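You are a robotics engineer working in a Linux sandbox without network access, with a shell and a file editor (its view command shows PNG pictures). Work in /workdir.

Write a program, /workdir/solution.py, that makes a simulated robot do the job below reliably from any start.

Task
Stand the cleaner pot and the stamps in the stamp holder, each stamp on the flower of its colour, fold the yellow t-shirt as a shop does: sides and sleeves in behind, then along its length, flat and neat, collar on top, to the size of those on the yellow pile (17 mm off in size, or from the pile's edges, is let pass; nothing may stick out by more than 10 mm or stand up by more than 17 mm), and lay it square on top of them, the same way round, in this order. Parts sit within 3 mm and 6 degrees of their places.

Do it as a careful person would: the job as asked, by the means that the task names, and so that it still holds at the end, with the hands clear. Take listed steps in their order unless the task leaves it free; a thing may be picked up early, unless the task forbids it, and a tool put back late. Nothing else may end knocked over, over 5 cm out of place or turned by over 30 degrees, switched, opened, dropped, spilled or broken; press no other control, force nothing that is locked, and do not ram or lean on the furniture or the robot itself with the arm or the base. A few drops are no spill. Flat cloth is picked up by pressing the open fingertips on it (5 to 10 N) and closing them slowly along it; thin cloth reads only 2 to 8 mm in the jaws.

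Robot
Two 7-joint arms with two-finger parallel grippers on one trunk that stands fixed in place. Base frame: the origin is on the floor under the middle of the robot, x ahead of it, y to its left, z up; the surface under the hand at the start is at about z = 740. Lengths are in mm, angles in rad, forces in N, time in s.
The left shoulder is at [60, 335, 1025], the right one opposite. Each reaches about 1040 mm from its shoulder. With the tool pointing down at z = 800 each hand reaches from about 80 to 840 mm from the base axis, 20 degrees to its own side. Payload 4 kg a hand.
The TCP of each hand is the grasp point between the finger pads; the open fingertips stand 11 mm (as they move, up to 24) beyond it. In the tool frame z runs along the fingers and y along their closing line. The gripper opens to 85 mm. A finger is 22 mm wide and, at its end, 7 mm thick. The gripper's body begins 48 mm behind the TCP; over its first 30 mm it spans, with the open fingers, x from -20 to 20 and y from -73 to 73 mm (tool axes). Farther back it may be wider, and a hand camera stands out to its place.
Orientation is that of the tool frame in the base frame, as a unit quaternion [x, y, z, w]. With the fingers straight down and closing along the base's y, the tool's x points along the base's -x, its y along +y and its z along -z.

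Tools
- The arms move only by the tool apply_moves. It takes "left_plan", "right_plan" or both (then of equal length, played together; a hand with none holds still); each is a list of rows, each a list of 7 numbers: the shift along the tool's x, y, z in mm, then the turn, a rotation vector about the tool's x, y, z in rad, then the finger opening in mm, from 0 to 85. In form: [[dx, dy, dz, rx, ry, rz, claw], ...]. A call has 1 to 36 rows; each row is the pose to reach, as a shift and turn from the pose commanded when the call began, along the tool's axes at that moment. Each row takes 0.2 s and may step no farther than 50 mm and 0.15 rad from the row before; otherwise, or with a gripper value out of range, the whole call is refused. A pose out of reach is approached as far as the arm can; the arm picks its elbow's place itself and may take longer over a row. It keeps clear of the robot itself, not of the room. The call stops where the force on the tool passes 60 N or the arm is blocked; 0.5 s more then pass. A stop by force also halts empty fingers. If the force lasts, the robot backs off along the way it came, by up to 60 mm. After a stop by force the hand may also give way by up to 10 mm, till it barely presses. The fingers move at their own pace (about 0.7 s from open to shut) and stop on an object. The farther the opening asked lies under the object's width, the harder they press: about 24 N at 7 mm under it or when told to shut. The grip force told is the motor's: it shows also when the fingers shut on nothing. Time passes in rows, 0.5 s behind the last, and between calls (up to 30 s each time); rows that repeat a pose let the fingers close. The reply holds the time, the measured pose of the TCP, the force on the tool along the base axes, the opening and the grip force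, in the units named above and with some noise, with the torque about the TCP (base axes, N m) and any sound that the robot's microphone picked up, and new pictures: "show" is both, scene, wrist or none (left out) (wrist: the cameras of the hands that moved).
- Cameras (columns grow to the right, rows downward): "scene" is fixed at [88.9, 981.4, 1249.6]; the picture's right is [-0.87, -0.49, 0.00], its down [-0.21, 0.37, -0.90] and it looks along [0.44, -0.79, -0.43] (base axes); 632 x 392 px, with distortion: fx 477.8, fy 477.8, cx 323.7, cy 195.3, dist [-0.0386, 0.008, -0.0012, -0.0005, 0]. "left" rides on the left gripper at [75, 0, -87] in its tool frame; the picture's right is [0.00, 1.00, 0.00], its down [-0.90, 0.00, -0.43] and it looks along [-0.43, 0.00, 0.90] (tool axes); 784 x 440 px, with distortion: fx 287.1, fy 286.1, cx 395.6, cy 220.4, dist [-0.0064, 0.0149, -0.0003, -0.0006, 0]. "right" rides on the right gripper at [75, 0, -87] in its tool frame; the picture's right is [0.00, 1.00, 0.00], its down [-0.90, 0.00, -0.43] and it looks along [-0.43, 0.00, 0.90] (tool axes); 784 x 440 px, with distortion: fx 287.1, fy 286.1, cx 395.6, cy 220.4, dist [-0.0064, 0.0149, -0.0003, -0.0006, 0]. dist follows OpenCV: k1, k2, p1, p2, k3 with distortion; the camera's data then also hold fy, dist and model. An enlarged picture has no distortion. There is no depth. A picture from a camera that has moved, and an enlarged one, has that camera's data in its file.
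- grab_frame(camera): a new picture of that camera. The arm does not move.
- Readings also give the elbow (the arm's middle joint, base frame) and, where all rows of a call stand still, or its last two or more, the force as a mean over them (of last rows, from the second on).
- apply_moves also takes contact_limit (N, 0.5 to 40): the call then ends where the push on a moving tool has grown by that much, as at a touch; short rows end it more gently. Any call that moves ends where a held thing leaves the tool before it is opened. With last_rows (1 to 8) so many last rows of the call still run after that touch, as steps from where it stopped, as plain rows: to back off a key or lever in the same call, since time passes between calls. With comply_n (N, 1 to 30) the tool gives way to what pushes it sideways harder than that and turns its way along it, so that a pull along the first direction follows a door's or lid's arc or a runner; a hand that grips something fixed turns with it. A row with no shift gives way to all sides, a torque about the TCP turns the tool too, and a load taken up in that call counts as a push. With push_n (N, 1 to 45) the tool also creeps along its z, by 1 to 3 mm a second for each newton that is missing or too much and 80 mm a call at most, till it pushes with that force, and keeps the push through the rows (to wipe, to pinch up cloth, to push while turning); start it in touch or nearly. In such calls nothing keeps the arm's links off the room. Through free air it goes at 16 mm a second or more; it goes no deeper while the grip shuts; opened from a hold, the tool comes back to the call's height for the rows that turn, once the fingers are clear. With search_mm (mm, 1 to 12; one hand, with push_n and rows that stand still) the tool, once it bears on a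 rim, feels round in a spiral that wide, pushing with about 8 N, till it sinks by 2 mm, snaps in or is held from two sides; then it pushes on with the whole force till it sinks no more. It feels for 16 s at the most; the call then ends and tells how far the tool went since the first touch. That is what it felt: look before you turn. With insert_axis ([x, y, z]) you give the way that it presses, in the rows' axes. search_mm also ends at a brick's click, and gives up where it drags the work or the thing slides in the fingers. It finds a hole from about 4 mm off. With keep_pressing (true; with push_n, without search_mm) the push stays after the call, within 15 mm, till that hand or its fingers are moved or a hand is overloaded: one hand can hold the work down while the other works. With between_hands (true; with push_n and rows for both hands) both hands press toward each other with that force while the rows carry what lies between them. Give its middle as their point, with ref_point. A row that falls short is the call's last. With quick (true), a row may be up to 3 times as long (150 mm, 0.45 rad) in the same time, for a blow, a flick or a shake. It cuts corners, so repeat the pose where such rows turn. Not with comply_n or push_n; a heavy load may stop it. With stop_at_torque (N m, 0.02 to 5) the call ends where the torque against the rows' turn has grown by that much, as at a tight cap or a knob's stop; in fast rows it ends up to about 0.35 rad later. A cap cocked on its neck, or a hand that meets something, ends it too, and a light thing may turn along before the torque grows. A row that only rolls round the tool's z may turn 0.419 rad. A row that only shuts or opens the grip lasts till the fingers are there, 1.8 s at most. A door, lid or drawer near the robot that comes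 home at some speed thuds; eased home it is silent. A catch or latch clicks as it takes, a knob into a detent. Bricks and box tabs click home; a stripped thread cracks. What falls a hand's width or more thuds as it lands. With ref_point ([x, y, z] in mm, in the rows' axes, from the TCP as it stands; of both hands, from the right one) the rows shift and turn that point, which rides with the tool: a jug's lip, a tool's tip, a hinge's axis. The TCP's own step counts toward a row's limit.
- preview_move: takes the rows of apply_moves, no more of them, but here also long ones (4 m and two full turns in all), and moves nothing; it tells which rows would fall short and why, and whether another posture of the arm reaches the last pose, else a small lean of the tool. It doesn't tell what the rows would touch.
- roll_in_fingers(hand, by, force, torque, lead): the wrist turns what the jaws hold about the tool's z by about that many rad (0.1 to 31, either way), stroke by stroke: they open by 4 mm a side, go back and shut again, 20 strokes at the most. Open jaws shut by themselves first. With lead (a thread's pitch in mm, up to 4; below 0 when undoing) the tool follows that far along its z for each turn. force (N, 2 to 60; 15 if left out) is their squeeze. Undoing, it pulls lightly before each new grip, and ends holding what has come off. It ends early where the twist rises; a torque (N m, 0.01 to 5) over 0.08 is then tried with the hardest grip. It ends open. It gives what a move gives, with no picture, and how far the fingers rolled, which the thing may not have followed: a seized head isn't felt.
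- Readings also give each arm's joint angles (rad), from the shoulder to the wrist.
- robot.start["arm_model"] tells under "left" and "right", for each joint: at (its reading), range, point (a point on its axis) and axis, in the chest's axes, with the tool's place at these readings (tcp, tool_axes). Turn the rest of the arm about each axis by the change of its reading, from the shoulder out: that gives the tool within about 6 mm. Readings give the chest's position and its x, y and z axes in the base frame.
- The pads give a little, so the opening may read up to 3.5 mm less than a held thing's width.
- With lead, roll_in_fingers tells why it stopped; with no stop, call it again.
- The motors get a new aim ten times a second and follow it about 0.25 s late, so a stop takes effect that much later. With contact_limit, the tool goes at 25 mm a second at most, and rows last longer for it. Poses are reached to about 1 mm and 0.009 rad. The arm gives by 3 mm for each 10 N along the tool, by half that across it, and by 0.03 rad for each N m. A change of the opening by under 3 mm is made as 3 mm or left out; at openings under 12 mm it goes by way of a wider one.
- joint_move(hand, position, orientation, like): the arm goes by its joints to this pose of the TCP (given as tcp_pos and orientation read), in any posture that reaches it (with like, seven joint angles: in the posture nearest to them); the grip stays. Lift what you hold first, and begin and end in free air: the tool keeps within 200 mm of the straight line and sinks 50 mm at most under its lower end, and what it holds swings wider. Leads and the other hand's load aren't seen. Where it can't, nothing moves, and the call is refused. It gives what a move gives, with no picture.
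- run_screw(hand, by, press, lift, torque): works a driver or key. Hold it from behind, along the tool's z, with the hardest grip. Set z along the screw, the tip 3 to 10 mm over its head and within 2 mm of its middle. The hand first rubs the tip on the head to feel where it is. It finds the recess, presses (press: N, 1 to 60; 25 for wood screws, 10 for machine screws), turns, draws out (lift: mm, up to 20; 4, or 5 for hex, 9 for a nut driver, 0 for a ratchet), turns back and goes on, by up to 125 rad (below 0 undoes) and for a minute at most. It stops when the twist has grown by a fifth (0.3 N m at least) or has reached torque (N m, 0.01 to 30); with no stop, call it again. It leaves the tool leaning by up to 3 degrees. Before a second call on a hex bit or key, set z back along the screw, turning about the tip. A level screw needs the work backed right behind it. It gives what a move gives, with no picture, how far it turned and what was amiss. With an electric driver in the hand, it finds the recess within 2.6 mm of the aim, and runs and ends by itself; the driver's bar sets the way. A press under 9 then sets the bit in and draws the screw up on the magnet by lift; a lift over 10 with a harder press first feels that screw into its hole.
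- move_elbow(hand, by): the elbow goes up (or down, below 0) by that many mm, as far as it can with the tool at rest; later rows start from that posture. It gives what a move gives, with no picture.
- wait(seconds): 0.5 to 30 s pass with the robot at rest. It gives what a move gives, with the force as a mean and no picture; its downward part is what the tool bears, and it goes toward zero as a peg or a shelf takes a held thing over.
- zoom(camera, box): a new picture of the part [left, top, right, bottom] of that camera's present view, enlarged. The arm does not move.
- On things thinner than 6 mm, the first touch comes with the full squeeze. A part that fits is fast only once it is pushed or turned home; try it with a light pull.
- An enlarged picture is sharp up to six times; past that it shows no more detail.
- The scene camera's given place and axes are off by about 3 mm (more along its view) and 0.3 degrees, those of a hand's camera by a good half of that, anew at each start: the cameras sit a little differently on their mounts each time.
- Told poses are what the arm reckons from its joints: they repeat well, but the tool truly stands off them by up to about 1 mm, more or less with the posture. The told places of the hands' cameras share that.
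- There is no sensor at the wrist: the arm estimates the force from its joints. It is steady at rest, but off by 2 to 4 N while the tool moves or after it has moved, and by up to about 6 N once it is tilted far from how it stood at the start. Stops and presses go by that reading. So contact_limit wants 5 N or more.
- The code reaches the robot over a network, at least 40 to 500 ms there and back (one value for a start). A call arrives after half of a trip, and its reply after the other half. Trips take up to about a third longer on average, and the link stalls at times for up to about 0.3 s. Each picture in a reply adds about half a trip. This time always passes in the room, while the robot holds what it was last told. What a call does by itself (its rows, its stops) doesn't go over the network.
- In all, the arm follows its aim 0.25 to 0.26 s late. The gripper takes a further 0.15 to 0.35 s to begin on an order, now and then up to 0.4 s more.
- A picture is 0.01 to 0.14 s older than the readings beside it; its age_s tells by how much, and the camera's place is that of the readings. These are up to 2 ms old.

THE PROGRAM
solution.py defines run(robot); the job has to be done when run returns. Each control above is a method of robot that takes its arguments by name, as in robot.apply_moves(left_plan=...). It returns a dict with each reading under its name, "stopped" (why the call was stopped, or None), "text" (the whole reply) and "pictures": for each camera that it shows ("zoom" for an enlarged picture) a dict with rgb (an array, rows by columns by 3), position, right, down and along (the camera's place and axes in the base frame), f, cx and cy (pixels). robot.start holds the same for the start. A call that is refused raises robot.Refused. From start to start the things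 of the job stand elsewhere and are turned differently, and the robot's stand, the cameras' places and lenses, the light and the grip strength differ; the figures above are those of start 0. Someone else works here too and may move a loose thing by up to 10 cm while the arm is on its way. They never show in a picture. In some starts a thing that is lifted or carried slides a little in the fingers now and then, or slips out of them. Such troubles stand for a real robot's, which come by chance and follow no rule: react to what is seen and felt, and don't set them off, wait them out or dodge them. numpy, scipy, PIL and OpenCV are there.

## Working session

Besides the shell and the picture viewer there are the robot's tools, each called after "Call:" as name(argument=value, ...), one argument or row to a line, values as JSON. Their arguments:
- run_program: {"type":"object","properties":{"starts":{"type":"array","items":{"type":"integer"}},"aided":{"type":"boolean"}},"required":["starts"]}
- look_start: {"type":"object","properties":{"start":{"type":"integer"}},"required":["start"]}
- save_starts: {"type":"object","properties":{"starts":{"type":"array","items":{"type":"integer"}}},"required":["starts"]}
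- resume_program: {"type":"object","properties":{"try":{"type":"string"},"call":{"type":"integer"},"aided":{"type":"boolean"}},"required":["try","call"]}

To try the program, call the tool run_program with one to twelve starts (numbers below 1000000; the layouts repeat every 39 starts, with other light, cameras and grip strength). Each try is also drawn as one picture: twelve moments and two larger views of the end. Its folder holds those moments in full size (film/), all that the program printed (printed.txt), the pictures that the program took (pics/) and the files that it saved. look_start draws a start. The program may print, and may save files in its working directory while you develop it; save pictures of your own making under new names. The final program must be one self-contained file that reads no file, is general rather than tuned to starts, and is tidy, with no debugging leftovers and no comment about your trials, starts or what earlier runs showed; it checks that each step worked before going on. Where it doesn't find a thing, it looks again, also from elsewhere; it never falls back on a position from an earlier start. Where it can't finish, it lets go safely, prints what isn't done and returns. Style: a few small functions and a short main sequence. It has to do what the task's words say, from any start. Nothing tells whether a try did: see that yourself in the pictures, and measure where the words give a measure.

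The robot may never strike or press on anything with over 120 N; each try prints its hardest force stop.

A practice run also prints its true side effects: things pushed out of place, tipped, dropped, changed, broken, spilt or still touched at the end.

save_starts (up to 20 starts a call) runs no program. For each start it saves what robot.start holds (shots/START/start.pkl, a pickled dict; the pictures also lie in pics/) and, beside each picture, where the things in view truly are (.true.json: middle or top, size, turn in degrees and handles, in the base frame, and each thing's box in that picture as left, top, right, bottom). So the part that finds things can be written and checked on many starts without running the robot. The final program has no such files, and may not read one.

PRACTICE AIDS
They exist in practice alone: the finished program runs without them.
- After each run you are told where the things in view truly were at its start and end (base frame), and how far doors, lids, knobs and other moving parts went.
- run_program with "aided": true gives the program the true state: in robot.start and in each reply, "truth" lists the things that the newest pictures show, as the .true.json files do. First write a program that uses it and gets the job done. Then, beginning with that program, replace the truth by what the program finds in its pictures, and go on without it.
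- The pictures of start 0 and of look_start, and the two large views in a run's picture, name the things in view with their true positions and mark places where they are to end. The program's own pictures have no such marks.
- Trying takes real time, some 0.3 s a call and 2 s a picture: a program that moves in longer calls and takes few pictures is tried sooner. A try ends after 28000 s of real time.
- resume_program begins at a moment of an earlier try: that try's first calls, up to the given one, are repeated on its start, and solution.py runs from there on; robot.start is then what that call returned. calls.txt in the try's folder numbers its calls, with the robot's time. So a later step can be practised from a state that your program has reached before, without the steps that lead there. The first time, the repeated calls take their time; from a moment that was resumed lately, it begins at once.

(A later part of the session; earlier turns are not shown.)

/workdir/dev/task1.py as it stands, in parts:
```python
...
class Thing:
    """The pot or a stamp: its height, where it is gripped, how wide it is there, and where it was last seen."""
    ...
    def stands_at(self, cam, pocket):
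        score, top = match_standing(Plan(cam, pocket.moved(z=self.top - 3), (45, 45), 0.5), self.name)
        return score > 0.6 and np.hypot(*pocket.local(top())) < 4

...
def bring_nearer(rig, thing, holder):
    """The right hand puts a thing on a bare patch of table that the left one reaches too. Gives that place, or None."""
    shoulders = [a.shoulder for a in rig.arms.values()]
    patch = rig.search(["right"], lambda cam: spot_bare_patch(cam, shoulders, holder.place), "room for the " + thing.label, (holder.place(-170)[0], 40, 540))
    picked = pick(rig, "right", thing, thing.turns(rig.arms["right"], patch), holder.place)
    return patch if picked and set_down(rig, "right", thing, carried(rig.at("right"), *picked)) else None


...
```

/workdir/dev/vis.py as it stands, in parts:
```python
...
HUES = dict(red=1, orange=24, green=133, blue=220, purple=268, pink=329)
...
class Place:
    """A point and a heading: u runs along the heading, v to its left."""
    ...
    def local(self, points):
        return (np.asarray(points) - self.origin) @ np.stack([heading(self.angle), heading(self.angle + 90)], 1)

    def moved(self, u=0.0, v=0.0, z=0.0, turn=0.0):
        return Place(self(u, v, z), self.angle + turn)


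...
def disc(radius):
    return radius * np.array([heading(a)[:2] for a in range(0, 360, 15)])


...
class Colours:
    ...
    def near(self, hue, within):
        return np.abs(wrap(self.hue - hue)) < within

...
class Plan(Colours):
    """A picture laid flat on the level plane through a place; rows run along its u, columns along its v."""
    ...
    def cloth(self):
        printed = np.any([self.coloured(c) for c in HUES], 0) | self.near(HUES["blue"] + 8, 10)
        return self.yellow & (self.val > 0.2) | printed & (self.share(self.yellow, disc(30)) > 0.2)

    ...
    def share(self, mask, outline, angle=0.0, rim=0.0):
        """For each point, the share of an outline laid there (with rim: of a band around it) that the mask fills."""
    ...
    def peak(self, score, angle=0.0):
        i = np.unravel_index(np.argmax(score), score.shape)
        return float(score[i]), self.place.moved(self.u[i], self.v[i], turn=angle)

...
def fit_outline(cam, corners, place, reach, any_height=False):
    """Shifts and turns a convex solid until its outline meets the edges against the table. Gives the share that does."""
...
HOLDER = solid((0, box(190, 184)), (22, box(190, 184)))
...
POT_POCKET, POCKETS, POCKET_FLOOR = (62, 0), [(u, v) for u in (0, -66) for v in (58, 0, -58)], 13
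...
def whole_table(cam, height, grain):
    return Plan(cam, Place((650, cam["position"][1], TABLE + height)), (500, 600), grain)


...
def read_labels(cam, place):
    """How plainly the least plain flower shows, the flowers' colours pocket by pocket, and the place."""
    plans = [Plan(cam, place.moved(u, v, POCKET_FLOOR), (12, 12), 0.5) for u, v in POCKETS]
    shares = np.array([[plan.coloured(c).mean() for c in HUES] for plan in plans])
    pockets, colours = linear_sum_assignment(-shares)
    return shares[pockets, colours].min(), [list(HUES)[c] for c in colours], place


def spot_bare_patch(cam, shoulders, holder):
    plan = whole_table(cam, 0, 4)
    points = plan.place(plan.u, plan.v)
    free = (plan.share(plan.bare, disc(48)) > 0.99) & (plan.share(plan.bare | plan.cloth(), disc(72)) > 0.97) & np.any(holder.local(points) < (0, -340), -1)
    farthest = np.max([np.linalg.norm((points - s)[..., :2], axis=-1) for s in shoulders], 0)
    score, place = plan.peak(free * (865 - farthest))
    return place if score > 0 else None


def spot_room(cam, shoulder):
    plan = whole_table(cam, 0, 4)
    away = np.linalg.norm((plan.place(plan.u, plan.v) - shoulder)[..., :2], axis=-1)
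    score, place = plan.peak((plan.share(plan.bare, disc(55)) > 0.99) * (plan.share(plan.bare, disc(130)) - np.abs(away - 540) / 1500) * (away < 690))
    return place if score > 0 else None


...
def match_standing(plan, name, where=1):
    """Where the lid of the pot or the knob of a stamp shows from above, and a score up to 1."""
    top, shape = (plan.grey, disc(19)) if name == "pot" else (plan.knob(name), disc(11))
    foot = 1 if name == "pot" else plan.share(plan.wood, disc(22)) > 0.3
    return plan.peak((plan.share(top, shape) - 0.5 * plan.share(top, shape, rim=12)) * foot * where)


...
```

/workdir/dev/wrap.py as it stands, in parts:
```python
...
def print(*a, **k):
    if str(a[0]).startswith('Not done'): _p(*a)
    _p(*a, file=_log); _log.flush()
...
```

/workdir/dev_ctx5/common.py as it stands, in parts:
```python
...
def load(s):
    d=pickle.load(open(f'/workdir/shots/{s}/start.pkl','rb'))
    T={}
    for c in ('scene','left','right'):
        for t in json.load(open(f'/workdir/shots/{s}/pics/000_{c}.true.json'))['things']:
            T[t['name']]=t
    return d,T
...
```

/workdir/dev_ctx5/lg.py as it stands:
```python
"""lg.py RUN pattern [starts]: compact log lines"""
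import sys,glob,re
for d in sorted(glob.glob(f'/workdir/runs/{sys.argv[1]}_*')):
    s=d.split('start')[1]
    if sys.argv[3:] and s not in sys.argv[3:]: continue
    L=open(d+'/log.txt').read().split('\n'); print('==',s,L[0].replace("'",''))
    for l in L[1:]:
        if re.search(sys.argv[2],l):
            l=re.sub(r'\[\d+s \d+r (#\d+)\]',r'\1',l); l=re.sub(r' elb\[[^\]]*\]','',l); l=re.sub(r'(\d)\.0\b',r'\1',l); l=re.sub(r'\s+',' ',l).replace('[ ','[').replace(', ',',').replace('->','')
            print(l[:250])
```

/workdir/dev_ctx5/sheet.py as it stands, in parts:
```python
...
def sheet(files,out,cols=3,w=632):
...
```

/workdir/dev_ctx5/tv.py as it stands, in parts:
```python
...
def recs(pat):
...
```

```bash
cd /workdir && cat dev/tv.py && cat dev/ev1.py && cat dev/mock.py | head -70 && ls runs | awk -F_ '{print $1}' | uniq -c | tr '\n' ' '
```

```text
import sys,glob,pickle,time,numpy as np,cv2,os
sys.path.insert(0,'/workdir/dev'); os.chdir('/tmp')
exec(''.join(open(f'/workdir/dev/{f}.py').read() for f in ('lib','vis','task1','task2')))
np.set_printoptions(precision=1,suppress=True,linewidth=200)
def load_rec(d):
    R=[]
    with open(d+'/rec.pkl','rb') as f:
        while True:
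            try: x=pickle.load(f)
            except EOFError: return R
            R+=x if isinstance(x,list) else [x]
def recs(pat):
    for d in sorted(glob.glob('/workdir/runs/'+pat)):
        if not os.path.exists(d+'/rec.pkl'): continue
        gain={}
        for i,r in enumerate(load_rec(d)):
            c=r['cam']
            if 'gain' not in c and r['tag']!='snap':
                hand=r['hand']='right' if i==1 or r['tag'] in('pot','pot held','down','strip','final') else 'left'
                gain.setdefault(hand,white_balance(c['rgb'])); c['gain']=exposed(c['rgb'],gain[hand]); c['claw']=85 if r['tag'] in ('survey','holder','end','down','strip','packet','final') else 45
            r['T']={t['name'].split()[0] if 'stamp holder' not in t['name'] else 'holder':t for t in (r['truth'] or [])[::-1]}
            yield d.split('/')[-1],r
def sheet(items,cols,w,h=None,name='s'):
    h=h or w*440//784; ims=[]
    for label,a in items:
        a=a[...,::-1] if a.dtype==np.uint8 else np.clip(a[...,::-1]*255,0,255).astype(np.uint8)
        s=min(w/a.shape[1],h/a.shape[0]); a=cv2.resize(np.ascontiguousarray(a),None,fx=s,fy=s,interpolation=cv2.INTER_AREA)[:h,:w]; im=np.zeros((h,w,3),np.uint8); im[:a.shape[0],:a.shape[1]]=a
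        cv2.putText(im,label,(3,13),0,.45,(0,0,255),1,cv2.LINE_AA); ims.append(im)
    while len(ims)%cols: ims.append(np.zeros_like(ims[0]))
    cv2.imwrite(f'/workdir/viz/{name}.png',np.vstack([np.hstack(ims[i:i+cols]) for i in range(0,len(ims),cols)]))
"""ev1.py PAT every: scores of spot_fallen against the truth"""
exec(open('/workdir/dev/tv.py').read().replace("''.join(open(f'/workdir/dev/{f}.py').read() for f in ('lib','vis','task1','task2'))","''.join(open(f'/workdir/dev/{f}.py').read() for f in ('lib','vis','task1','task2')).replace('return (place, lying) if score > 0.7 else None','return score, place, lying')"))
H={}; k=0; bad=[]; seen={}
for d,r in recs(sys.argv[1]):
    if 'holder' in r['T']: H[d]=Place(r['T']['holder']['centre'],0)
    if d not in H or 'dist' not in r['cam'] or r['tag']=='snap' or not r['tag'].endswith(('search','rescue')): continue
    k+=1
    for name in ['pot']+list(HUES):
        t=r['T'].get('cleaner' if name=='pot' else name); lying=t and t['tilt']>60; odd=t and (lying or t['centre'][2] not in((769,782) if name=='pot' else(764,777)))
        if odd: seen[d,name,r['tag'][-6:]]=seen.get((d,name,r['tag'][-6:]),0)+1
        if not(odd and seen[d,name,r['tag'][-6:]]<3) and (k%int(sys.argv[2]) or (name!='pot' and hash((k,name))%3)): continue
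        s,p,l=Thing(name).spot_fallen(r['cam'],H[d]); off=np.linalg.norm(p.origin[:2]-t['centre'][:2]) if t else 999
        if odd or (s>0.45 and off>40): print(d[-3:],r['n'],r['tag'][-6:],name,'ODD' if odd else 'FP',f'{s:.2f}',p.origin.round(),p.angle,l,t and (t['centre'],t['tilt']))
"""Kinematic dry run (vision replaced by truth, no physics): exceptions, strain, hand spacing. mock.py N.. ; env PILE=dx,dy,angle"""
import sys,os,json,inspect,collections
sys.path.insert(0,'/workdir/dev'); os.chdir('/tmp')
exec(''.join(open(f'/workdir/dev/{f}.py').read() for f in ('lib','vis','task1','task2')))
from common import load
np.set_printoptions(precision=0,suppress=True,linewidth=200)
PILES={12:(612,-565,22),27:(571,-552,-18),4:(575,-456),8:(415,-313),9:(455,-300),17:(519,-502,-8),18:(591,-323,15),21:(519,-497,-13),26:(427,-479,-9),32:(471,-427),34:(479,-421,-9),0:(490,-423),2:(499,-511),5:(414,-280),7:(490,-391),13:(629,-352),15:(530,-450),23:(656,-569,15),24:(636,-485,-25),31:(501,-329),37:(564,-310),38:(479,-368)}
if os.path.exists('/workdir/dev/piles.json'): PILES.update({int(k):v for k,v in json.load(open('/workdir/dev/piles.json')).items()})
class Mock:
    class Refused(Exception): pass
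    def __init__(s,n):
        s.start,s.T=load(n); s.lay=json.load(open('/workdir/dev/layouts.json'))[str(n)]; s.n=n
        s.r=dict(s.start,stopped=None,text=''); s.arms={h:Arm(s.start,h) for h in HANDS}; s.worst=collections.defaultdict(float); s.w=6; s.close={}
    def set(s,h,p,R):
        s.r[h+'_tcp_pos']=list(p); s.r[h+'_orientation']=list(R.as_quat()); s.r[h+'_joint angles']=[0]*7
    def apply_moves(s,**k):
        where='/'.join(f.function for f in inspect.stack(0)[::-1][3:-1] if f.function not in('go','follow','run','fold_shirt','fill_holder','stand_in_holder','<genexpr>')); body={}
        for h in HANDS:
            rows=np.array(k.get(h+'_plan',[[0]*6+[s.r[h+'_width']]]*len(k.get('left_plan') or k['right_plan']))); assert len(rows)<=36
            d=np.diff(np.vstack([np.zeros(7),rows]),axis=0); assert np.linalg.norm(d[:,:3],axis=1).max()<=50.01,d
            R=Rotation.from_quat(s.r[h+'_orientation']); p=np.array(s.r[h+'_tcp_pos']); arm=s.arms[h]; body[h]=[]
            for r in rows:
                Q=R*Rotation.from_rotvec(r[3:6]); z=Q.apply(Z); c=p+R.apply(r[:3]); tilt=heading(bearing(z))*np.degrees(np.arccos(min(1,-z[2])))
                x=(Rotation.from_rotvec(np.radians([-tilt[1],tilt[0],0]))*Q).apply([-1,0,0]); P_=pose(c+24*z,bearing(x),0,tilt); P_[5]=arm.middle_yaw(P_)+wrap(P_[5]-arm.middle_yaw(P_))
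                if h+'_plan' in k:
                    for key,v in (('strain',arm.strain(P_)-12),('roll',abs(wrap(P_[5]-arm.middle_yaw(P_)))-150),('tilt',np.hypot(*tilt[:2])-55)): s.worst[where,h,key]=max(s.worst[where,h,key],v)
                body[h].append(c+Q.apply([(0,0,10),(0,30,-60),(0,-30,-60),(60,0,-95),(0,0,-120),(0,0,-180),(0,0,-240),(0,0,-309)]))
            if h+'_plan' in k: s.set(h,p+R.apply(rows[-1,:3]),R*Rotation.from_rotvec(rows[-1,3:6])); s.r[h+'_width']=max(s.w,rows[-1,6])
        rad=np.array([12,25,25,35,42,45,48,60])
        gap=min((np.linalg.norm(a[:,None]-b[None],axis=2)-rad[:,None]-rad[None]).min() for a,b in zip(*body.values()))
        s.worst[where,'','near']=max(s.worst[where,'','near'],25-gap)
        s.r['time']+=.5+.2*len(rows); return dict(s.r)
    def joint_move(s,hand,position,orientation,like): s.set(hand,position,Rotation.from_quat(orientation)); return dict(s.r)
def rect(place,poly):
    U,V=np.meshgrid(np.arange(-20,470.,1.5),np.arange(-130,270.,1.5),indexing='ij')
    m=cv2.fillPoly(np.zeros(U.shape,np.uint8),[((np.array(poly)+(20,130))/1.5)[:,::-1].astype(np.int32)],1)>0
    return Cloth(place(U[m],V[m]),place)
def main(n):
    global spot_edge,spot_holder,fit_outline,read_labels,spot_bare_patch,spot_pile,fit_pile,fit_shirt,measure
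    M=Mock(n); xs,ys=M.lay[:2]; H=Place((xs+45,ys+400,740)); at={}
    pl=[float(v) for v in os.environ['PILE'].split(',')] if 'PILE' in os.environ else None
    pile=Place((xs+pl[0],ys+pl[1],775),pl[2]) if pl else Place((*PILES.get(n,(xs-80,ys-380))[:2],775),(*PILES.get(n,(0,0)),0)[2])
    Rig.look=lambda *a,**k:dict(along=-Z); spot_holder=lambda c:H; spot_edge=lambda c:xs+45-314; fit_outline=lambda c,s,p,*a,**k:(1,p)
    read_labels=lambda c,p:(1-abs(p.angle),['purple','pink','orange','red','blue','green'],p); spot_bare_patch=lambda *a:Place((xs-190,ys-250,740) if xs<650 else (xs-130,ys+200,740))
    def spot(t,c,h):
        M.w=t.width; k=next((v for k,v in M.T.items() if k.startswith('cleaner' if t.is_pot else t.name)),None) or dict(centre=[xs+200,ys-300] if t.is_pot else [xs-150,ys+400],yaw=-90)
        at[t.name]=Place((*k['centre'][:2],740),k['yaw']+90); return at[t.name]
    done=set(); global insert; i0=insert
    def insert(rig,t,h): r=i0(rig,t,h); done.add(t.name); return r
    Thing.stands_at=lambda t,c,p:t.name in done
    Thing.spot=spot; Thing.fit=lambda t,c,near,holder=None:Place(near.origin,at[t.name].angle) if holder else near
    def pile_(c): M.w=6; return pile
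    spot_pile=pile_; fit_pile=lambda c,r:pile; fit_shirt=lambda c,r=None:Place((xs,ys,740),9)
    def measure(rig,hand,place,length,across,pile,height=6):
        rig.view(hand,place(length/2,np.mean(across),height),1.35*np.ptp(across)+30)
        if length<300: return rect(place,[(0,-92),(0,92),(215,92),(215,70),(224,53),(215,0),(224,-53),(215,-70),(215,-92)])
        if across[1]<200: return rect(place,[(5,-95),(5,88),(425,88),(430,70),(440,50),(430,0),(440,-55),(415,-95)])
        return rect(place,[(5,-100),(4,155),(264,155),(252,194),(346,242),(412,130),(455,45),(440,-8),(455,-60),(425,-92)])
    global pinch
    p0=pinch
    def pinch(rig,g,*a,**k):
        if os.environ.get('V'): print('  ',{h:(p[:6],rig.arms[h].wrist(p)) for h,p in g.items()})
        return p0(rig,g,*a,**k)
    run(M); pinch=p0; insert=i0; print(n,(xs,ys),pile.origin[:2],'t',round(M.r['time']),{'.'.join(k):round(v) for k,v in M.worst.items() if v>0})
for n in map(int,sys.argv[1:]): main(n)
      1 002       1 004       1 005       1 006       1 007       2 008       6 009      10 010       1 011       9 012       6 013      10 014      12 015      12 016      12 017      12 018      12 019       8 020       6 021 # notes (dev only)
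```

```bash
cd /workdir && cat > dev/ev2.py <<'E'
"""ev2.py PAT: scores of stands_at against the truth"""
exec(open('/workdir/dev/tv.py').read())
import collections
S=collections.defaultdict(list); H={}
for pat in sys.argv[1:]:
  for d,r in recs(pat):
    if not r['tag'].endswith('lacks') or 'dist' in r['cam'] or 'holder' not in r['T']: continue
    t=r['T']['holder']; sh,place=fit_outline(r['cam'],HOLDER,Place((*t['centre'][:2],740),t['yaw']+90),6)
    if d not in H:
        s,cols,_=read_labels(r['cam'],place); H[d]=dict(zip(['pot']+cols,[POT_POCKET]+POCKETS))
    for name,pk in H[d].items():
        pocket=place.moved(*pk,POCKET_FLOOR); t=r['T'].get('cleaner' if name=='pot' else name); th=Thing(name)
        seated=bool(t and t['tilt']<10 and np.hypot(*pocket.local(t['centre']))<5)
        plan=Plan(r['cam'],pocket.moved(z=th.top-3),(45,45),0.5)
        sc,top=match_standing(plan,name)
        i=tuple(np.array(plan.u.shape)//2)
        S[name,seated].append((sc,np.hypot(*pocket.local(top())),*[plan.share(plan.wood&(plan.val>v),disc(22))[i] for v in(.3,.4,.5)],plan.share((plan.sat<.15)&(plan.val>.6),disc(22))[i],th.stands_at(r['cam'],pocket)))
np.set_printoptions(precision=2)
for k in sorted(S): a=np.array(S[k],float); print(k,len(a),a.min(0),a.max(0))
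E
python3 dev/ev2.py '020*' '021*'
```

```text
('blue', False) 124 [-0.   10.51 -0.   -0.   -0.   -0.    0.  ] [ 0.97 63.64  0.5   0.37  0.27  0.11  0.  ]
('blue', True) 9 [0.9  0.   0.28 0.24 0.14 0.   1.  ] [1.   1.8  0.32 0.29 0.2  0.   1.  ]
('green', False) 130 [ 0.   15.65 -0.   -0.   -0.    0.08  0.  ] [ 0.4  63.64  0.05  0.05  0.04  0.1   0.  ]
('green', True) 3 [0.92 2.12 0.22 0.2  0.15 0.   1.  ] [0.93 2.92 0.24 0.2  0.15 0.   1.  ]
('orange', False) 101 [0.47 8.   0.3  0.29 0.16 0.1  0.  ] [0.61 9.51 0.5  0.42 0.23 0.12 0.  ]
('orange', True) 32 [ 0.8   0.    0.7   0.62  0.5  -0.    1.  ] [1.   3.2  0.78 0.65 0.53 0.   1.  ]
('pink', False) 94 [ 0.3   0.5   0.19  0.08 -0.    0.01  0.  ] [ 0.99 28.97  0.37  0.28  0.23  0.15  1.  ]
('pink', True) 39 [ 1.    0.    0.37  0.32  0.2  -0.    1.  ] [1.   1.41 0.44 0.38 0.28 0.01 1.  ]
('pot', False) 72 [ 0.01 15.57  0.18  0.    0.    0.    0.  ] [ 0.03 32.98  0.53  0.06  0.    0.    0.  ]
('pot', True) 61 [ 0.98  1.    0.   -0.    0.    0.    1.  ] [1.   2.55 0.01 0.   0.   0.01 1.  ]
('purple', False) 83 [ 0.58  0.71  0.29  0.15 -0.   -0.    0.  ] [ 1.   10.51  0.45  0.27  0.16  0.13  1.  ]
('purple', True) 50 [ 1.    0.    0.33  0.24  0.12 -0.    1.  ] [1.   2.5  0.45 0.29 0.2  0.   1.  ]
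('red', False) 114 [ 0.   15.04  0.01  0.   -0.    0.07  0.  ] [ 0.62 63.64  0.31  0.25  0.08  0.09  0.  ]
('red', True) 19 [1.   1.   0.25 0.22 0.14 0.   1.  ] [1.   2.12 0.28 0.25 0.18 0.   1.  ]
```

```bash
cd /workdir && cat >> dev/ev2.py <<'E'
if os.environ.get('SH'):
    items=[]
    for pat in sys.argv[1:]:
      last=None
      for d,r in recs(pat):
        if not r['tag'].endswith('lacks') or 'dist' in r['cam'] or 'holder' not in r['T']: continue
        t=r['T']['holder']; sh,place=fit_outline(r['cam'],HOLDER,Place((*t['centre'][:2],740),t['yaw']+90),6)
        for name in ('purple','pink'):
            pocket=place.moved(*H[d][name],POCKET_FLOOR); t=r['T'].get(name); th=Thing(name)
            seated=bool(t and t['tilt']<10 and np.hypot(*pocket.local(t['centre']))<5)
            if th.stands_at(r['cam'],pocket)!=seated and last!=(d,name,str(t and t['centre'])):
                last=(d,name,str(t and t['centre'])); print(d,r['n'],name,t and (t['centre'],t['tilt'],pocket.local(t['centre'])))
                items.append((d[-8:]+name,Plan(r['cam'],pocket.moved(z=45),(45,45),0.4).rgb))
    sheet(items[:18],6,220,220)
E
SH=1 python3 dev/ev2.py '020*' '021*' | tail -n +15 | head -30
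```

```text
020_start235 10 pink ([425.0, 325.0, 764.0], 0, array([-247.98, -126.38]))
020_start235 87 pink ([522.0, 475.0, 755.0], 99, array([-151.02,   23.64]))
020_start237 10 pink ([495.0, 108.0, 764.0], 0, array([-128.64, -190.  ]))
020_start238 10 pink ([427.0, 251.0, 764.0], 0, array([-244.64,  -47.85]))
020_start240 10 pink ([384.0, 230.0, 764.0], 0, array([-237.64,  -70.97]))
020_start242 10 pink ([393.0, 314.0, 764.0], 0, array([-178.91,  -86.17]))
020_start243 10 pink ([384.0, 315.0, 764.0], 0, array([-238.22, -135.55]))
020_start244 10 pink ([323.0, 141.0, 764.0], 0, array([-250.34, -209.78]))
020_start245 10 pink ([360.0, 231.0, 764.0], 0, array([-261.56,  -69.61]))
021_start248 10 pink ([551.0, 169.0, 764.0], 0, array([-122.38, -179.45]))
021_start250 10 pink ([436.0, 240.0, 764.0], 0, array([-181.94,  -61.41]))
021_start250 147 purple ([620.0, 358.0, 777.0], 0, array([ 4.53, -2.22]))
021_start250 147 pink ([436.0, 240.0, 764.0], 0, array([-180.06,  -61.28]))
021_start250 164 purple ([620.0, 358.0, 777.0], 0, array([ 4.53, -2.21]))
021_start250 190 pink ([561.0, 544.0, 764.0], 0, array([-53.53, 241.94]))
021_start251 10 pink ([372.0, 222.0, 764.0], 0, array([-248.68,  -79.15]))
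021_start252 10 pink ([475.0, 227.0, 764.0], 0, array([-247.34, -175.68]))
021_start253 10 pink ([483.0, 341.0, 764.0], 0, array([-239.01,   -9.07]))
021_start254 10 pink ([458.0, 195.0, 764.0], 0, array([-265.77, -207.02]))
021_start254 187 pink ([774.0, 352.0, 778.0], 90, array([ 52.92, -51.12]))
021_start254 227 pink ([541.0, 633.0, 764.0], 0, array([-179.67,  230.42]))
021_start254 314 pink ([539.0, 592.0, 764.0], 0, array([-181.7 ,  189.41]))
021_start254 438 pink ([546.0, 677.0, 764.0], 0, array([-174.57,  273.93]))
```

View /workdir/viz/s.png

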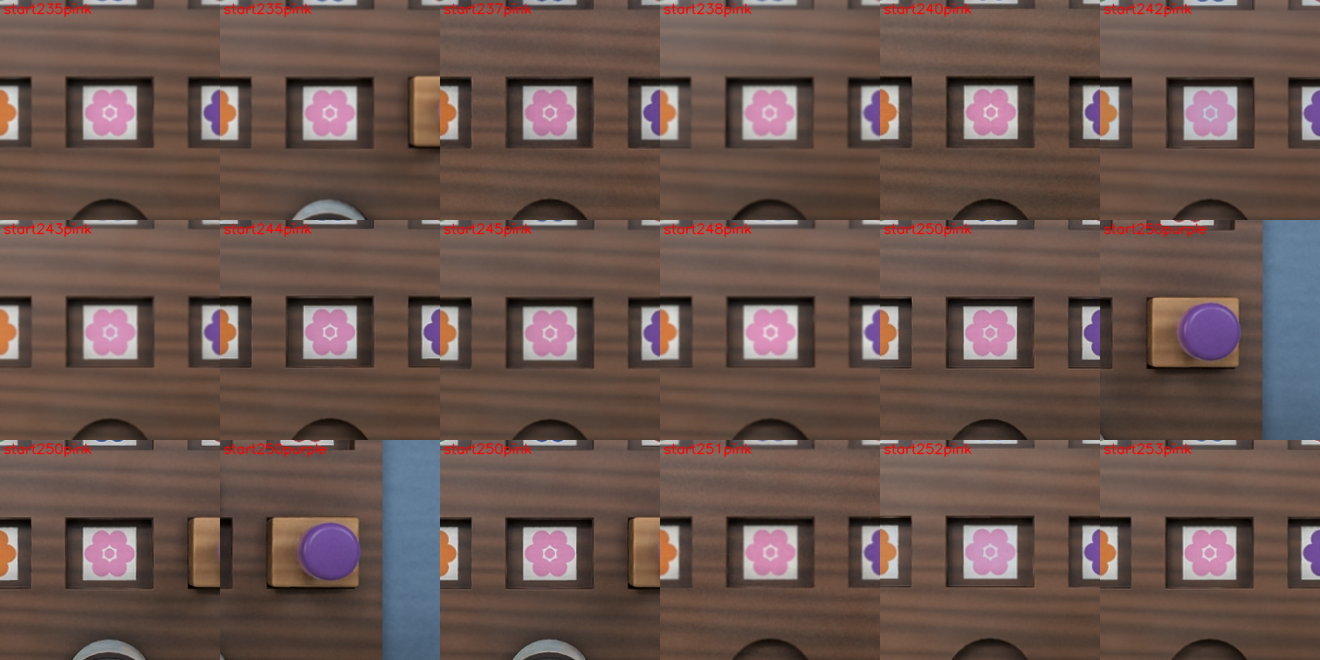

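```bash
cd /workdir && cat > dev/ev3.py <<'E'
exec(open('/workdir/dev/tv.py').read())
import collections
S=collections.defaultdict(list); H={}
for pat in sys.argv[1:]:
  for d,r in recs(pat):
    if not r['tag'].endswith(('lacks','find')) and r['tag'] not in ('end','holder') or 'holder' not in r['T']: continue
    t=r['T']['holder']; sh,place=fit_outline(r['cam'],HOLDER,Place((*t['centre'][:2],740),t['yaw']+90),6)
    if sh<.25 or 'dist' in r['cam']: continue
    H[d]=dict(zip(['purple','pink','orange','red','blue','green'],POCKETS))
    for name,pk in H[d].items():
        pocket=place.moved(*pk,POCKET_FLOOR); t=r['T'].get(name); th=Thing(name)
        dist=min(np.hypot(*pocket.local(t['centre'])) if t else 999,999)
        st='in' if t and t['tilt']<10 and dist<6 else 'empty' if all(np.hypot(*pocket.local(x['centre']))>35 for k,x in r['T'].items() if k in HUES or k=='cleaner') else 'odd'
        plan=Plan(r['cam'],pocket.moved(z=th.top-3),(45,45),0.5)
        i=tuple(np.array(plan.u.shape)//2)
        S[name,st].append([plan.share(plan.near(h,w)&(plan.sat>.3)&(plan.val>v),disc(22))[i] for h,w,v in((27,12,.45),(27,12,.5),(27,12,.55),(32,8,.3),(32,8,.4),(33,7,.3))])
np.set_printoptions(precision=2)
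for k in sorted(S): a=np.array(S[k],float); print(k,len(a),a.min(0),a.max(0))
E
python3 dev/ev3.py '01[5-9]*' '020*' '021*'
```

```text
('blue', 'empty') 247 [-0. -0. -0. -0. -0. -0.] [0.04 0.03 0.   0.   0.   0.  ]
('blue', 'in') 31 [0.19 0.14 0.1  0.24 0.18 0.15] [0.27 0.24 0.2  0.31 0.29 0.27]
('blue', 'odd') 8 [0.18 0.14 0.11 0.18 0.16 0.09] [0.42 0.41 0.4  0.48 0.41 0.4 ]
('green', 'empty') 283 [-0. -0. -0. -0. -0. -0.] [0.04 0.04 0.04 0.04 0.04 0.02]
('green', 'in') 3 [0.17 0.15 0.12 0.22 0.2  0.22] [0.17 0.15 0.14 0.24 0.2  0.23]
('orange', 'empty') 191 [ 0.18  0.16  0.16  0.    0.   -0.  ] [0.49 0.42 0.32 0.18 0.18 0.16]
('orange', 'in') 95 [0.53 0.49 0.45 0.27 0.26 0.12] [0.79 0.72 0.61 0.59 0.58 0.52]
('pink', 'empty') 176 [ 0. -0. -0. -0. -0. -0.] [0.19 0.1  0.05 0.02 0.01 0.  ]
('pink', 'in') 108 [0.27 0.2  0.16 0.28 0.22 0.18] [0.34 0.3  0.26 0.35 0.33 0.33]
('pink', 'odd') 2 [0.09 0.06 0.03 0.14 0.12 0.12] [0.24 0.23 0.23 0.22 0.22 0.22]
('purple', 'empty') 155 [ 0. -0. -0. -0. -0. -0.] [0.24 0.06 0.   0.04 0.03 0.01]
('purple', 'in') 131 [0.13 0.08 0.07 0.21 0.15 0.14] [0.25 0.21 0.2  0.27 0.25 0.25]
('red', 'empty') 219 [-0. -0. -0. -0. -0. -0.] [0.26 0.16 0.02 0.04 0.03 0.03]
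('red', 'in') 67 [0.11 0.09 0.08 0.16 0.09 0.11] [0.26 0.21 0.17 0.24 0.23 0.21]
```

```bash
cd /workdir && python3 - <<'E'
import re
p='dev/vis.py'; s=open(p).read()
s=s.replace("plan.share(plan.wood, disc(22)) > 0.3","plan.share(plan.wood & plan.near(32, 8), disc(22)) > 0.1")
open(p,'w').write(s)
p='dev/task1.py'; s=open(p).read()
s=s.replace("return score > 0.6 and np.hypot(*pocket.local(top())) < 4","return score > 0.68 and np.hypot(*pocket.local(top())) < 4.5")
open(p,'w').write(s)
E
python3 dev/ev2.py '020*' '021*' | cut -c1-140; cut -c1-220 runs/021_start252/log.txt | head -20; python3 -c "
import json;L=json.load(open('/workdir/dev/layouts.json'));print({k:[round(x) for x in v[:2]] for k,v in L.items()})"; python3 - <<'E'
exec(open('/workdir/dev/tv.py').read())
items=[(str(r['n'])+r['tag'][-20:],r['cam']['rgb']) for d,r in recs('021_start252')]
sheet(items[:9],3,520)
E
```

```text
('blue', False) 124 [-0.   10.51 -0.   -0.   -0.   -0.    0.  ] [ 0.98 63.64  0.5   0.37  0.27  0.11  0.  ]
('blue', True) 9 [0.9  0.   0.28 0.24 0.14 0.   1.  ] [1.   1.8  0.32 0.29 0.2  0.   1.  ]
('green', False) 130 [ 0.   12.1  -0.   -0.   -0.    0.08  0.  ] [ 0.67 63.64  0.05  0.05  0.04  0.1   0.  ]
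('green', True) 3 [1.   0.5  0.22 0.2  0.15 0.   1.  ] [1.   0.71 0.24 0.2  0.15 0.   1.  ]
('orange', False) 101 [0.   8.   0.3  0.29 0.16 0.1  0.  ] [ 0.61 63.64  0.5   0.42  0.23  0.12  0.  ]
('orange', True) 32 [ 0.8   0.    0.7   0.62  0.5  -0.    1.  ] [1.   3.2  0.78 0.65 0.53 0.   1.  ]
('pink', False) 94 [ 0.    2.    0.19  0.08 -0.    0.01  0.  ] [ 0.99 63.64  0.37  0.28  0.23  0.15  0.  ]
('pink', True) 39 [ 1.    0.    0.37  0.32  0.2  -0.    1.  ] [1.   1.41 0.44 0.38 0.28 0.01 1.  ]
('pot', False) 72 [ 0.01 15.57  0.18  0.    0.    0.    0.  ] [ 0.03 32.98  0.53  0.06  0.    0.    0.  ]
('pot', True) 61 [ 0.98  1.    0.   -0.    0.    0.    1.  ] [1.   2.55 0.01 0.   0.   0.01 1.  ]
('purple', False) 83 [ 0.    0.71  0.29  0.15 -0.   -0.    0.  ] [ 1.   63.64  0.45  0.27  0.16  0.13  1.  ]
('purple', True) 50 [ 1.    0.    0.33  0.24  0.12 -0.    1.  ] [1.   2.5  0.45 0.29 0.2  0.   1.  ]
('red', False) 114 [ 0.   27.5   0.01  0.   -0.    0.07  0.  ] [ 0.31 63.64  0.31  0.25  0.08  0.09  0.  ]
('red', True) 19 [1.   0.   0.25 0.22 0.14 0.   1.  ] [1.   1.12 0.28 0.25 0.18 0.   1.  ]
layout 18 {'wipe2': 24, 'drops': 0.45}
[20s 19r #6] search  -> P(726.0,399.3,740,0.0) 
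[22s 23r #8] refit  -> True ('P(720.1,403.5,740,0.0)', 0.0, [[721.0, 400.0, 751.0], -90.0, 0])
[23s 26r #10] refit  -> True ('P(722.3,402.8,740,0.0)', np.float64(-3.8), [[721.0, 400.0, 751.0], -90.0, 0])
[23s 26r #10] lacks  -> (pot purple orange red blue green) 
[29s 32r #13] search  -> P(914.0,-286.0,740,0.0) 
Not done: the room for the cleaner pot is nowhere to be seen
{'0': [576, 1], '1': [626, 51], '2': [526, -99], '3': [576, -99], '4': [626, -99], '5': [526, 51], '6': [576, -99], '7': [526, 1], '8': [526, 1], '9': [569, 41], '10': [526, -49], '11': [576, -99], '12': [676, -149], '13': [626, 1], '14': [626, -49], '15': [626, -49], '16': [576, -99], '17': [576, -99], '18': [676, 1], '19': [676, -49], '20': [676, 1], '21': [576, -99], '22': [514, -46], '23': [726, -149], '24': [676, -99], '25': [618, -34], '26': [526, -149], '27': [626, -149], '28': [676, -49], '29': [526, -49], '30': [662, -113], '31': [576, 1], '32': [576, 1], '33': [626, -49], '34': [526, -99], '35': [626, -149], '36': [626, -149], '37': [676, 51], '38': [576, 51]}
```

View /workdir/viz/s.png

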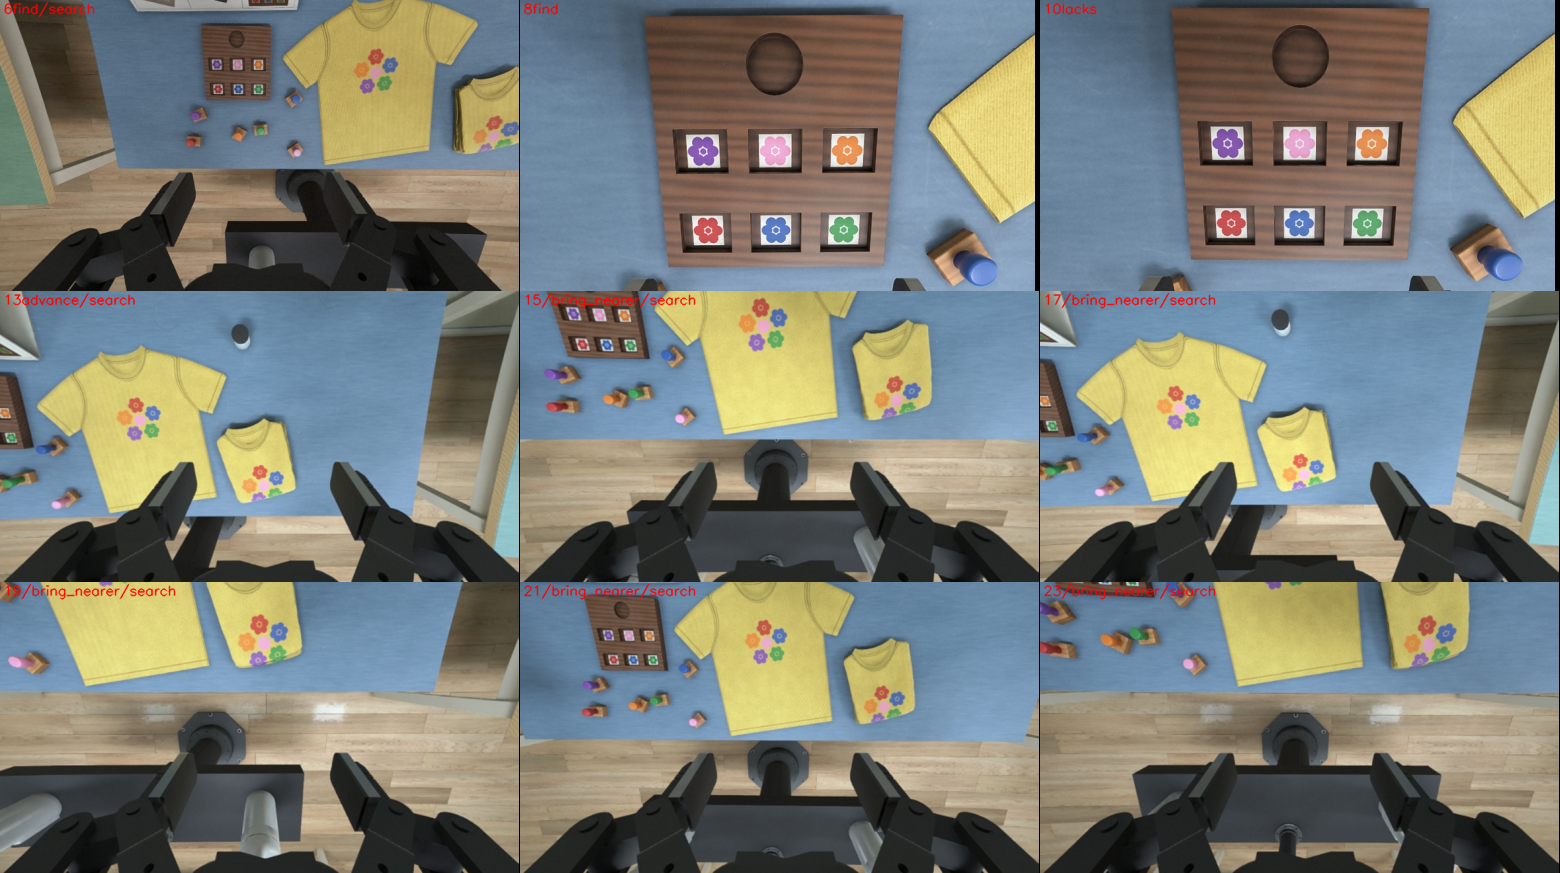

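```bash
cd /workdir && python3 - <<'E'
p='dev/vis.py'; s=open(p).read()
old=s[s.index("def spot_bare_patch"):s.index("def spot_room")]
new='''def spot_shared_patch(cam, shoulders, holder):
    """A free patch that both arms reach: bare table if there is any, else a plain part of the spread t-shirt."""
    plan = whole_table(cam, 0, 4)
    points = plan.place(plan.u, plan.v)
    bare = (plan.share(plan.bare, disc(48)) > 0.99) & (plan.share(plan.bare | plan.cloth(), disc(72)) > 0.97) & np.any(holder.local(points) < (0, -340), -1)
    on_shirt = (plan.share(plan.yellow, disc(45)) > 0.98) & (plan.share(plan.cloth(), disc(115)) > 0.98)
    farthest = np.max([np.linalg.norm((points - s)[..., :2], axis=-1) for s in shoulders], 0)
    score, place = plan.peak((bare + 0.001 * on_shirt) * (865 - farthest))
    return place if score > 0 else None


'''
s=s.replace(old,new); open(p,'w').write(s)
for p in ('dev/task1.py','dev/mock.py'):
    s=open(p).read().replace('spot_bare_patch','spot_shared_patch').replace("on a bare patch of table that","on a patch that"); open(p,'w').write(s)
E
python3 - <<'E'
exec(open('/workdir/dev/tv.py').read())
for d,r in recs('021_start252'):
    if r['tag'].endswith('bring_nearer/search'):
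        p=spot_shared_patch(r['cam'],[np.array((60,335,1025)),np.array((60,-335,1025))],Place((721,400,740))); print(r['n'],p and p.origin)
E
cat dev/show.py; python3 dev/lg.py 019 'onpile' | cut -c1-200; python3 dev/show.py 4 390 019:snap@-1
```

```text
15 [558.    1.9 740. ]
17 None
19 None
21 [558.    4.2 740. ]
23 [554.   18.2 740. ]
25 None
27 [578.   31.2 740. ]
"""show.py cols w RUN_START:n,n,.. | RUN:tagsuffix[k]  [crop=l,t,r,b]"""
exec(open('/workdir/dev/tv.py').read())
items=[]; crop=None
for a in sys.argv[3:]:
    if a.startswith('crop='): crop=[int(v) for v in a[5:].split(',')]; continue
    pat,what=a.split(':'); pat=pat.replace('_','_start') if '_' in pat else pat+'_*'
    by={}
    for d,r in recs(pat): by.setdefault(d,[]).append(r)
    for d,R in by.items():
        for w in what.split(','):
            if w.isdigit(): rs=[r for r in R if r['n']==int(w)]
            else:
                tag,k=(w.split('@')+[None])[:2]; rs=[r for r in R if r['tag'].endswith(tag)]
                if k is not None: rs=rs[int(k):][:1]
            for r in rs:
                im=r['cam']['rgb']
                if crop and 'dist' in r['cam']: im=im[crop[1]:crop[3],crop[0]:crop[2]]
                items.append((f"{d.split('start')[1]} #{r['n']} {r['tag'].split('/')[-1]}",im))
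w=int(sys.argv[2]); sheet(items,int(sys.argv[1]),w,crop and w*(crop[3]-crop[1])//(crop[2]-crop[0]))
== 195 layout 0 {wipe2: 24, wipe: 20, splay: 25, lean4: 40, z4: 22, open4: 26, wipe4: 12, tilt4: 55, drag: 45}
== 197 layout 2 {wipe2: 34, wipe: 20, splay: 25, lean4: 40, z4: 22, open4: 26, wipe4: 12, tilt4: 45, drag: 45}
onpile [105.7 -93.5 91.7 84.8 -108.9 76.4 -106.1 -108. ] hem [77.6 33.7 63.7 -41.5] neck [100.6 -8.6] 818 [[499,-511,771],-75,0]
== 200 layout 5 {wipe2: 34, wipe: 20, splay: 25, lean4: 40, z4: 32, open4: 44, wipe4: 0, tilt4: 45, drag: 45}
onpile [-108.4 -2.3 -137.3 168.1 -336.7 105.3 -307.5 25.4] hem [-173.2 126.9 -168. 180.7] neck [-281.8 127.2] 83 [[414,-280,771],-85,0]
== 202 layout 7 {wipe2: 24, wipe: 20, splay: 25, lean4: 40, z4: 28, open4: 40, wipe4: 12, tilt4: 55, drag: 45}
onpile [87.6 -98.6 95.8 89.4 -107.9 86.2 -104.9 -90.9] hem [71. 28.2 68.9 -46.4] neck [105.4 -6.3] 820 [[490,-391,771],-71,0]
== 207 layout 12 {wipe2: 24, wipe: 20, splay: 25, lean4: 40, z4: 28, open4: 40, wipe4: 12, tilt4: 55, drag: 45}
onpile [99.3 -93.3 84.4 75.6 -109.3 71.5 -103.3 -107.7] hem [70.3 20.7 77.5 -63.1] neck [96.1 -17.8] 824 [[612,-565,771],-68,0]
== 208 layout 13 {wipe2: 24, wipe: 20, splay: 25, lean4: 40, z4: 32, open4: 44, wipe4: 0, tilt4: 55, drag: 45}
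onpile [88.8 86.1 -102.4 84.6 -92.3 -108.8 113. -78.6] hem [73.4 44.7 69.8 -26.7] neck [105.3 2.6] 823 [[629,-351,771],-103,0]
== 210 layout 15 {wipe2: 34, wipe: 20, splay: 25, lean4: 40, z4: 28, open4: 40, wipe4: 12, tilt4: 45, drag: 45}
onpile [95.7 88.1 -105.7 85.3 -105.8 -104.3 99.2 -96.2] hem [76.8 22.4 74.7 -53. ] neck [103. -4.6] 821 [[530,-450,771],-96,0]
== 218 layout 23 {wipe2: 24, wipe: 20, splay: 25, lean4: 40, z4: 32, open4: 44, wipe4: 0, tilt4: 55, drag: 45}
== 219 layout 24 {wipe2: 34, wipe: 20, splay: 25, lean4: 40, z4: 28, open4: 40, wipe4: 12, tilt4: 45, drag: 45}
onpile [86.8 72.4 -105.8 81.3 -98.1 -106.7 107.2 -84.1] hem [66.9 35.2 73.7 -55.8] neck [101.8 -14.7] 831 [[646,-500,771],-115,0]
== 222 layout 27 {wipe2: 34, wipe: 20, splay: 25, lean4: 40, z4: 22, open4: 26, wipe4: 12, tilt4: 45, drag: 45}
== 226 layout 31 {wipe2: 34, wipe: 20, splay: 25, lean4: 40, z4: 32, open4: 44, wipe4: 0, tilt4: 45, drag: 45}
onpile [95.4 -100.2 99.3 78.3 -104.8 87.1 -102.1 -101.4] hem [75.5 22.6 77.4 -56.8] neck [107.6 -15.3] 831 [[501,-329,771],-75,0]
== 232 layout 37 {wipe2: 24, wipe: 20, splay: 25, lean4: 40, z4: 22, open4: 26, wipe4: 12, tilt4: 55, drag: 45}
onpile [97. -57.9 81.2 85.7 -110.6 74.7 -80. -97.6] hem [74.4 39.5 -60.4 69. ] neck [50.5 -2.1] 838 [[564,-310,771],-93,0]
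```

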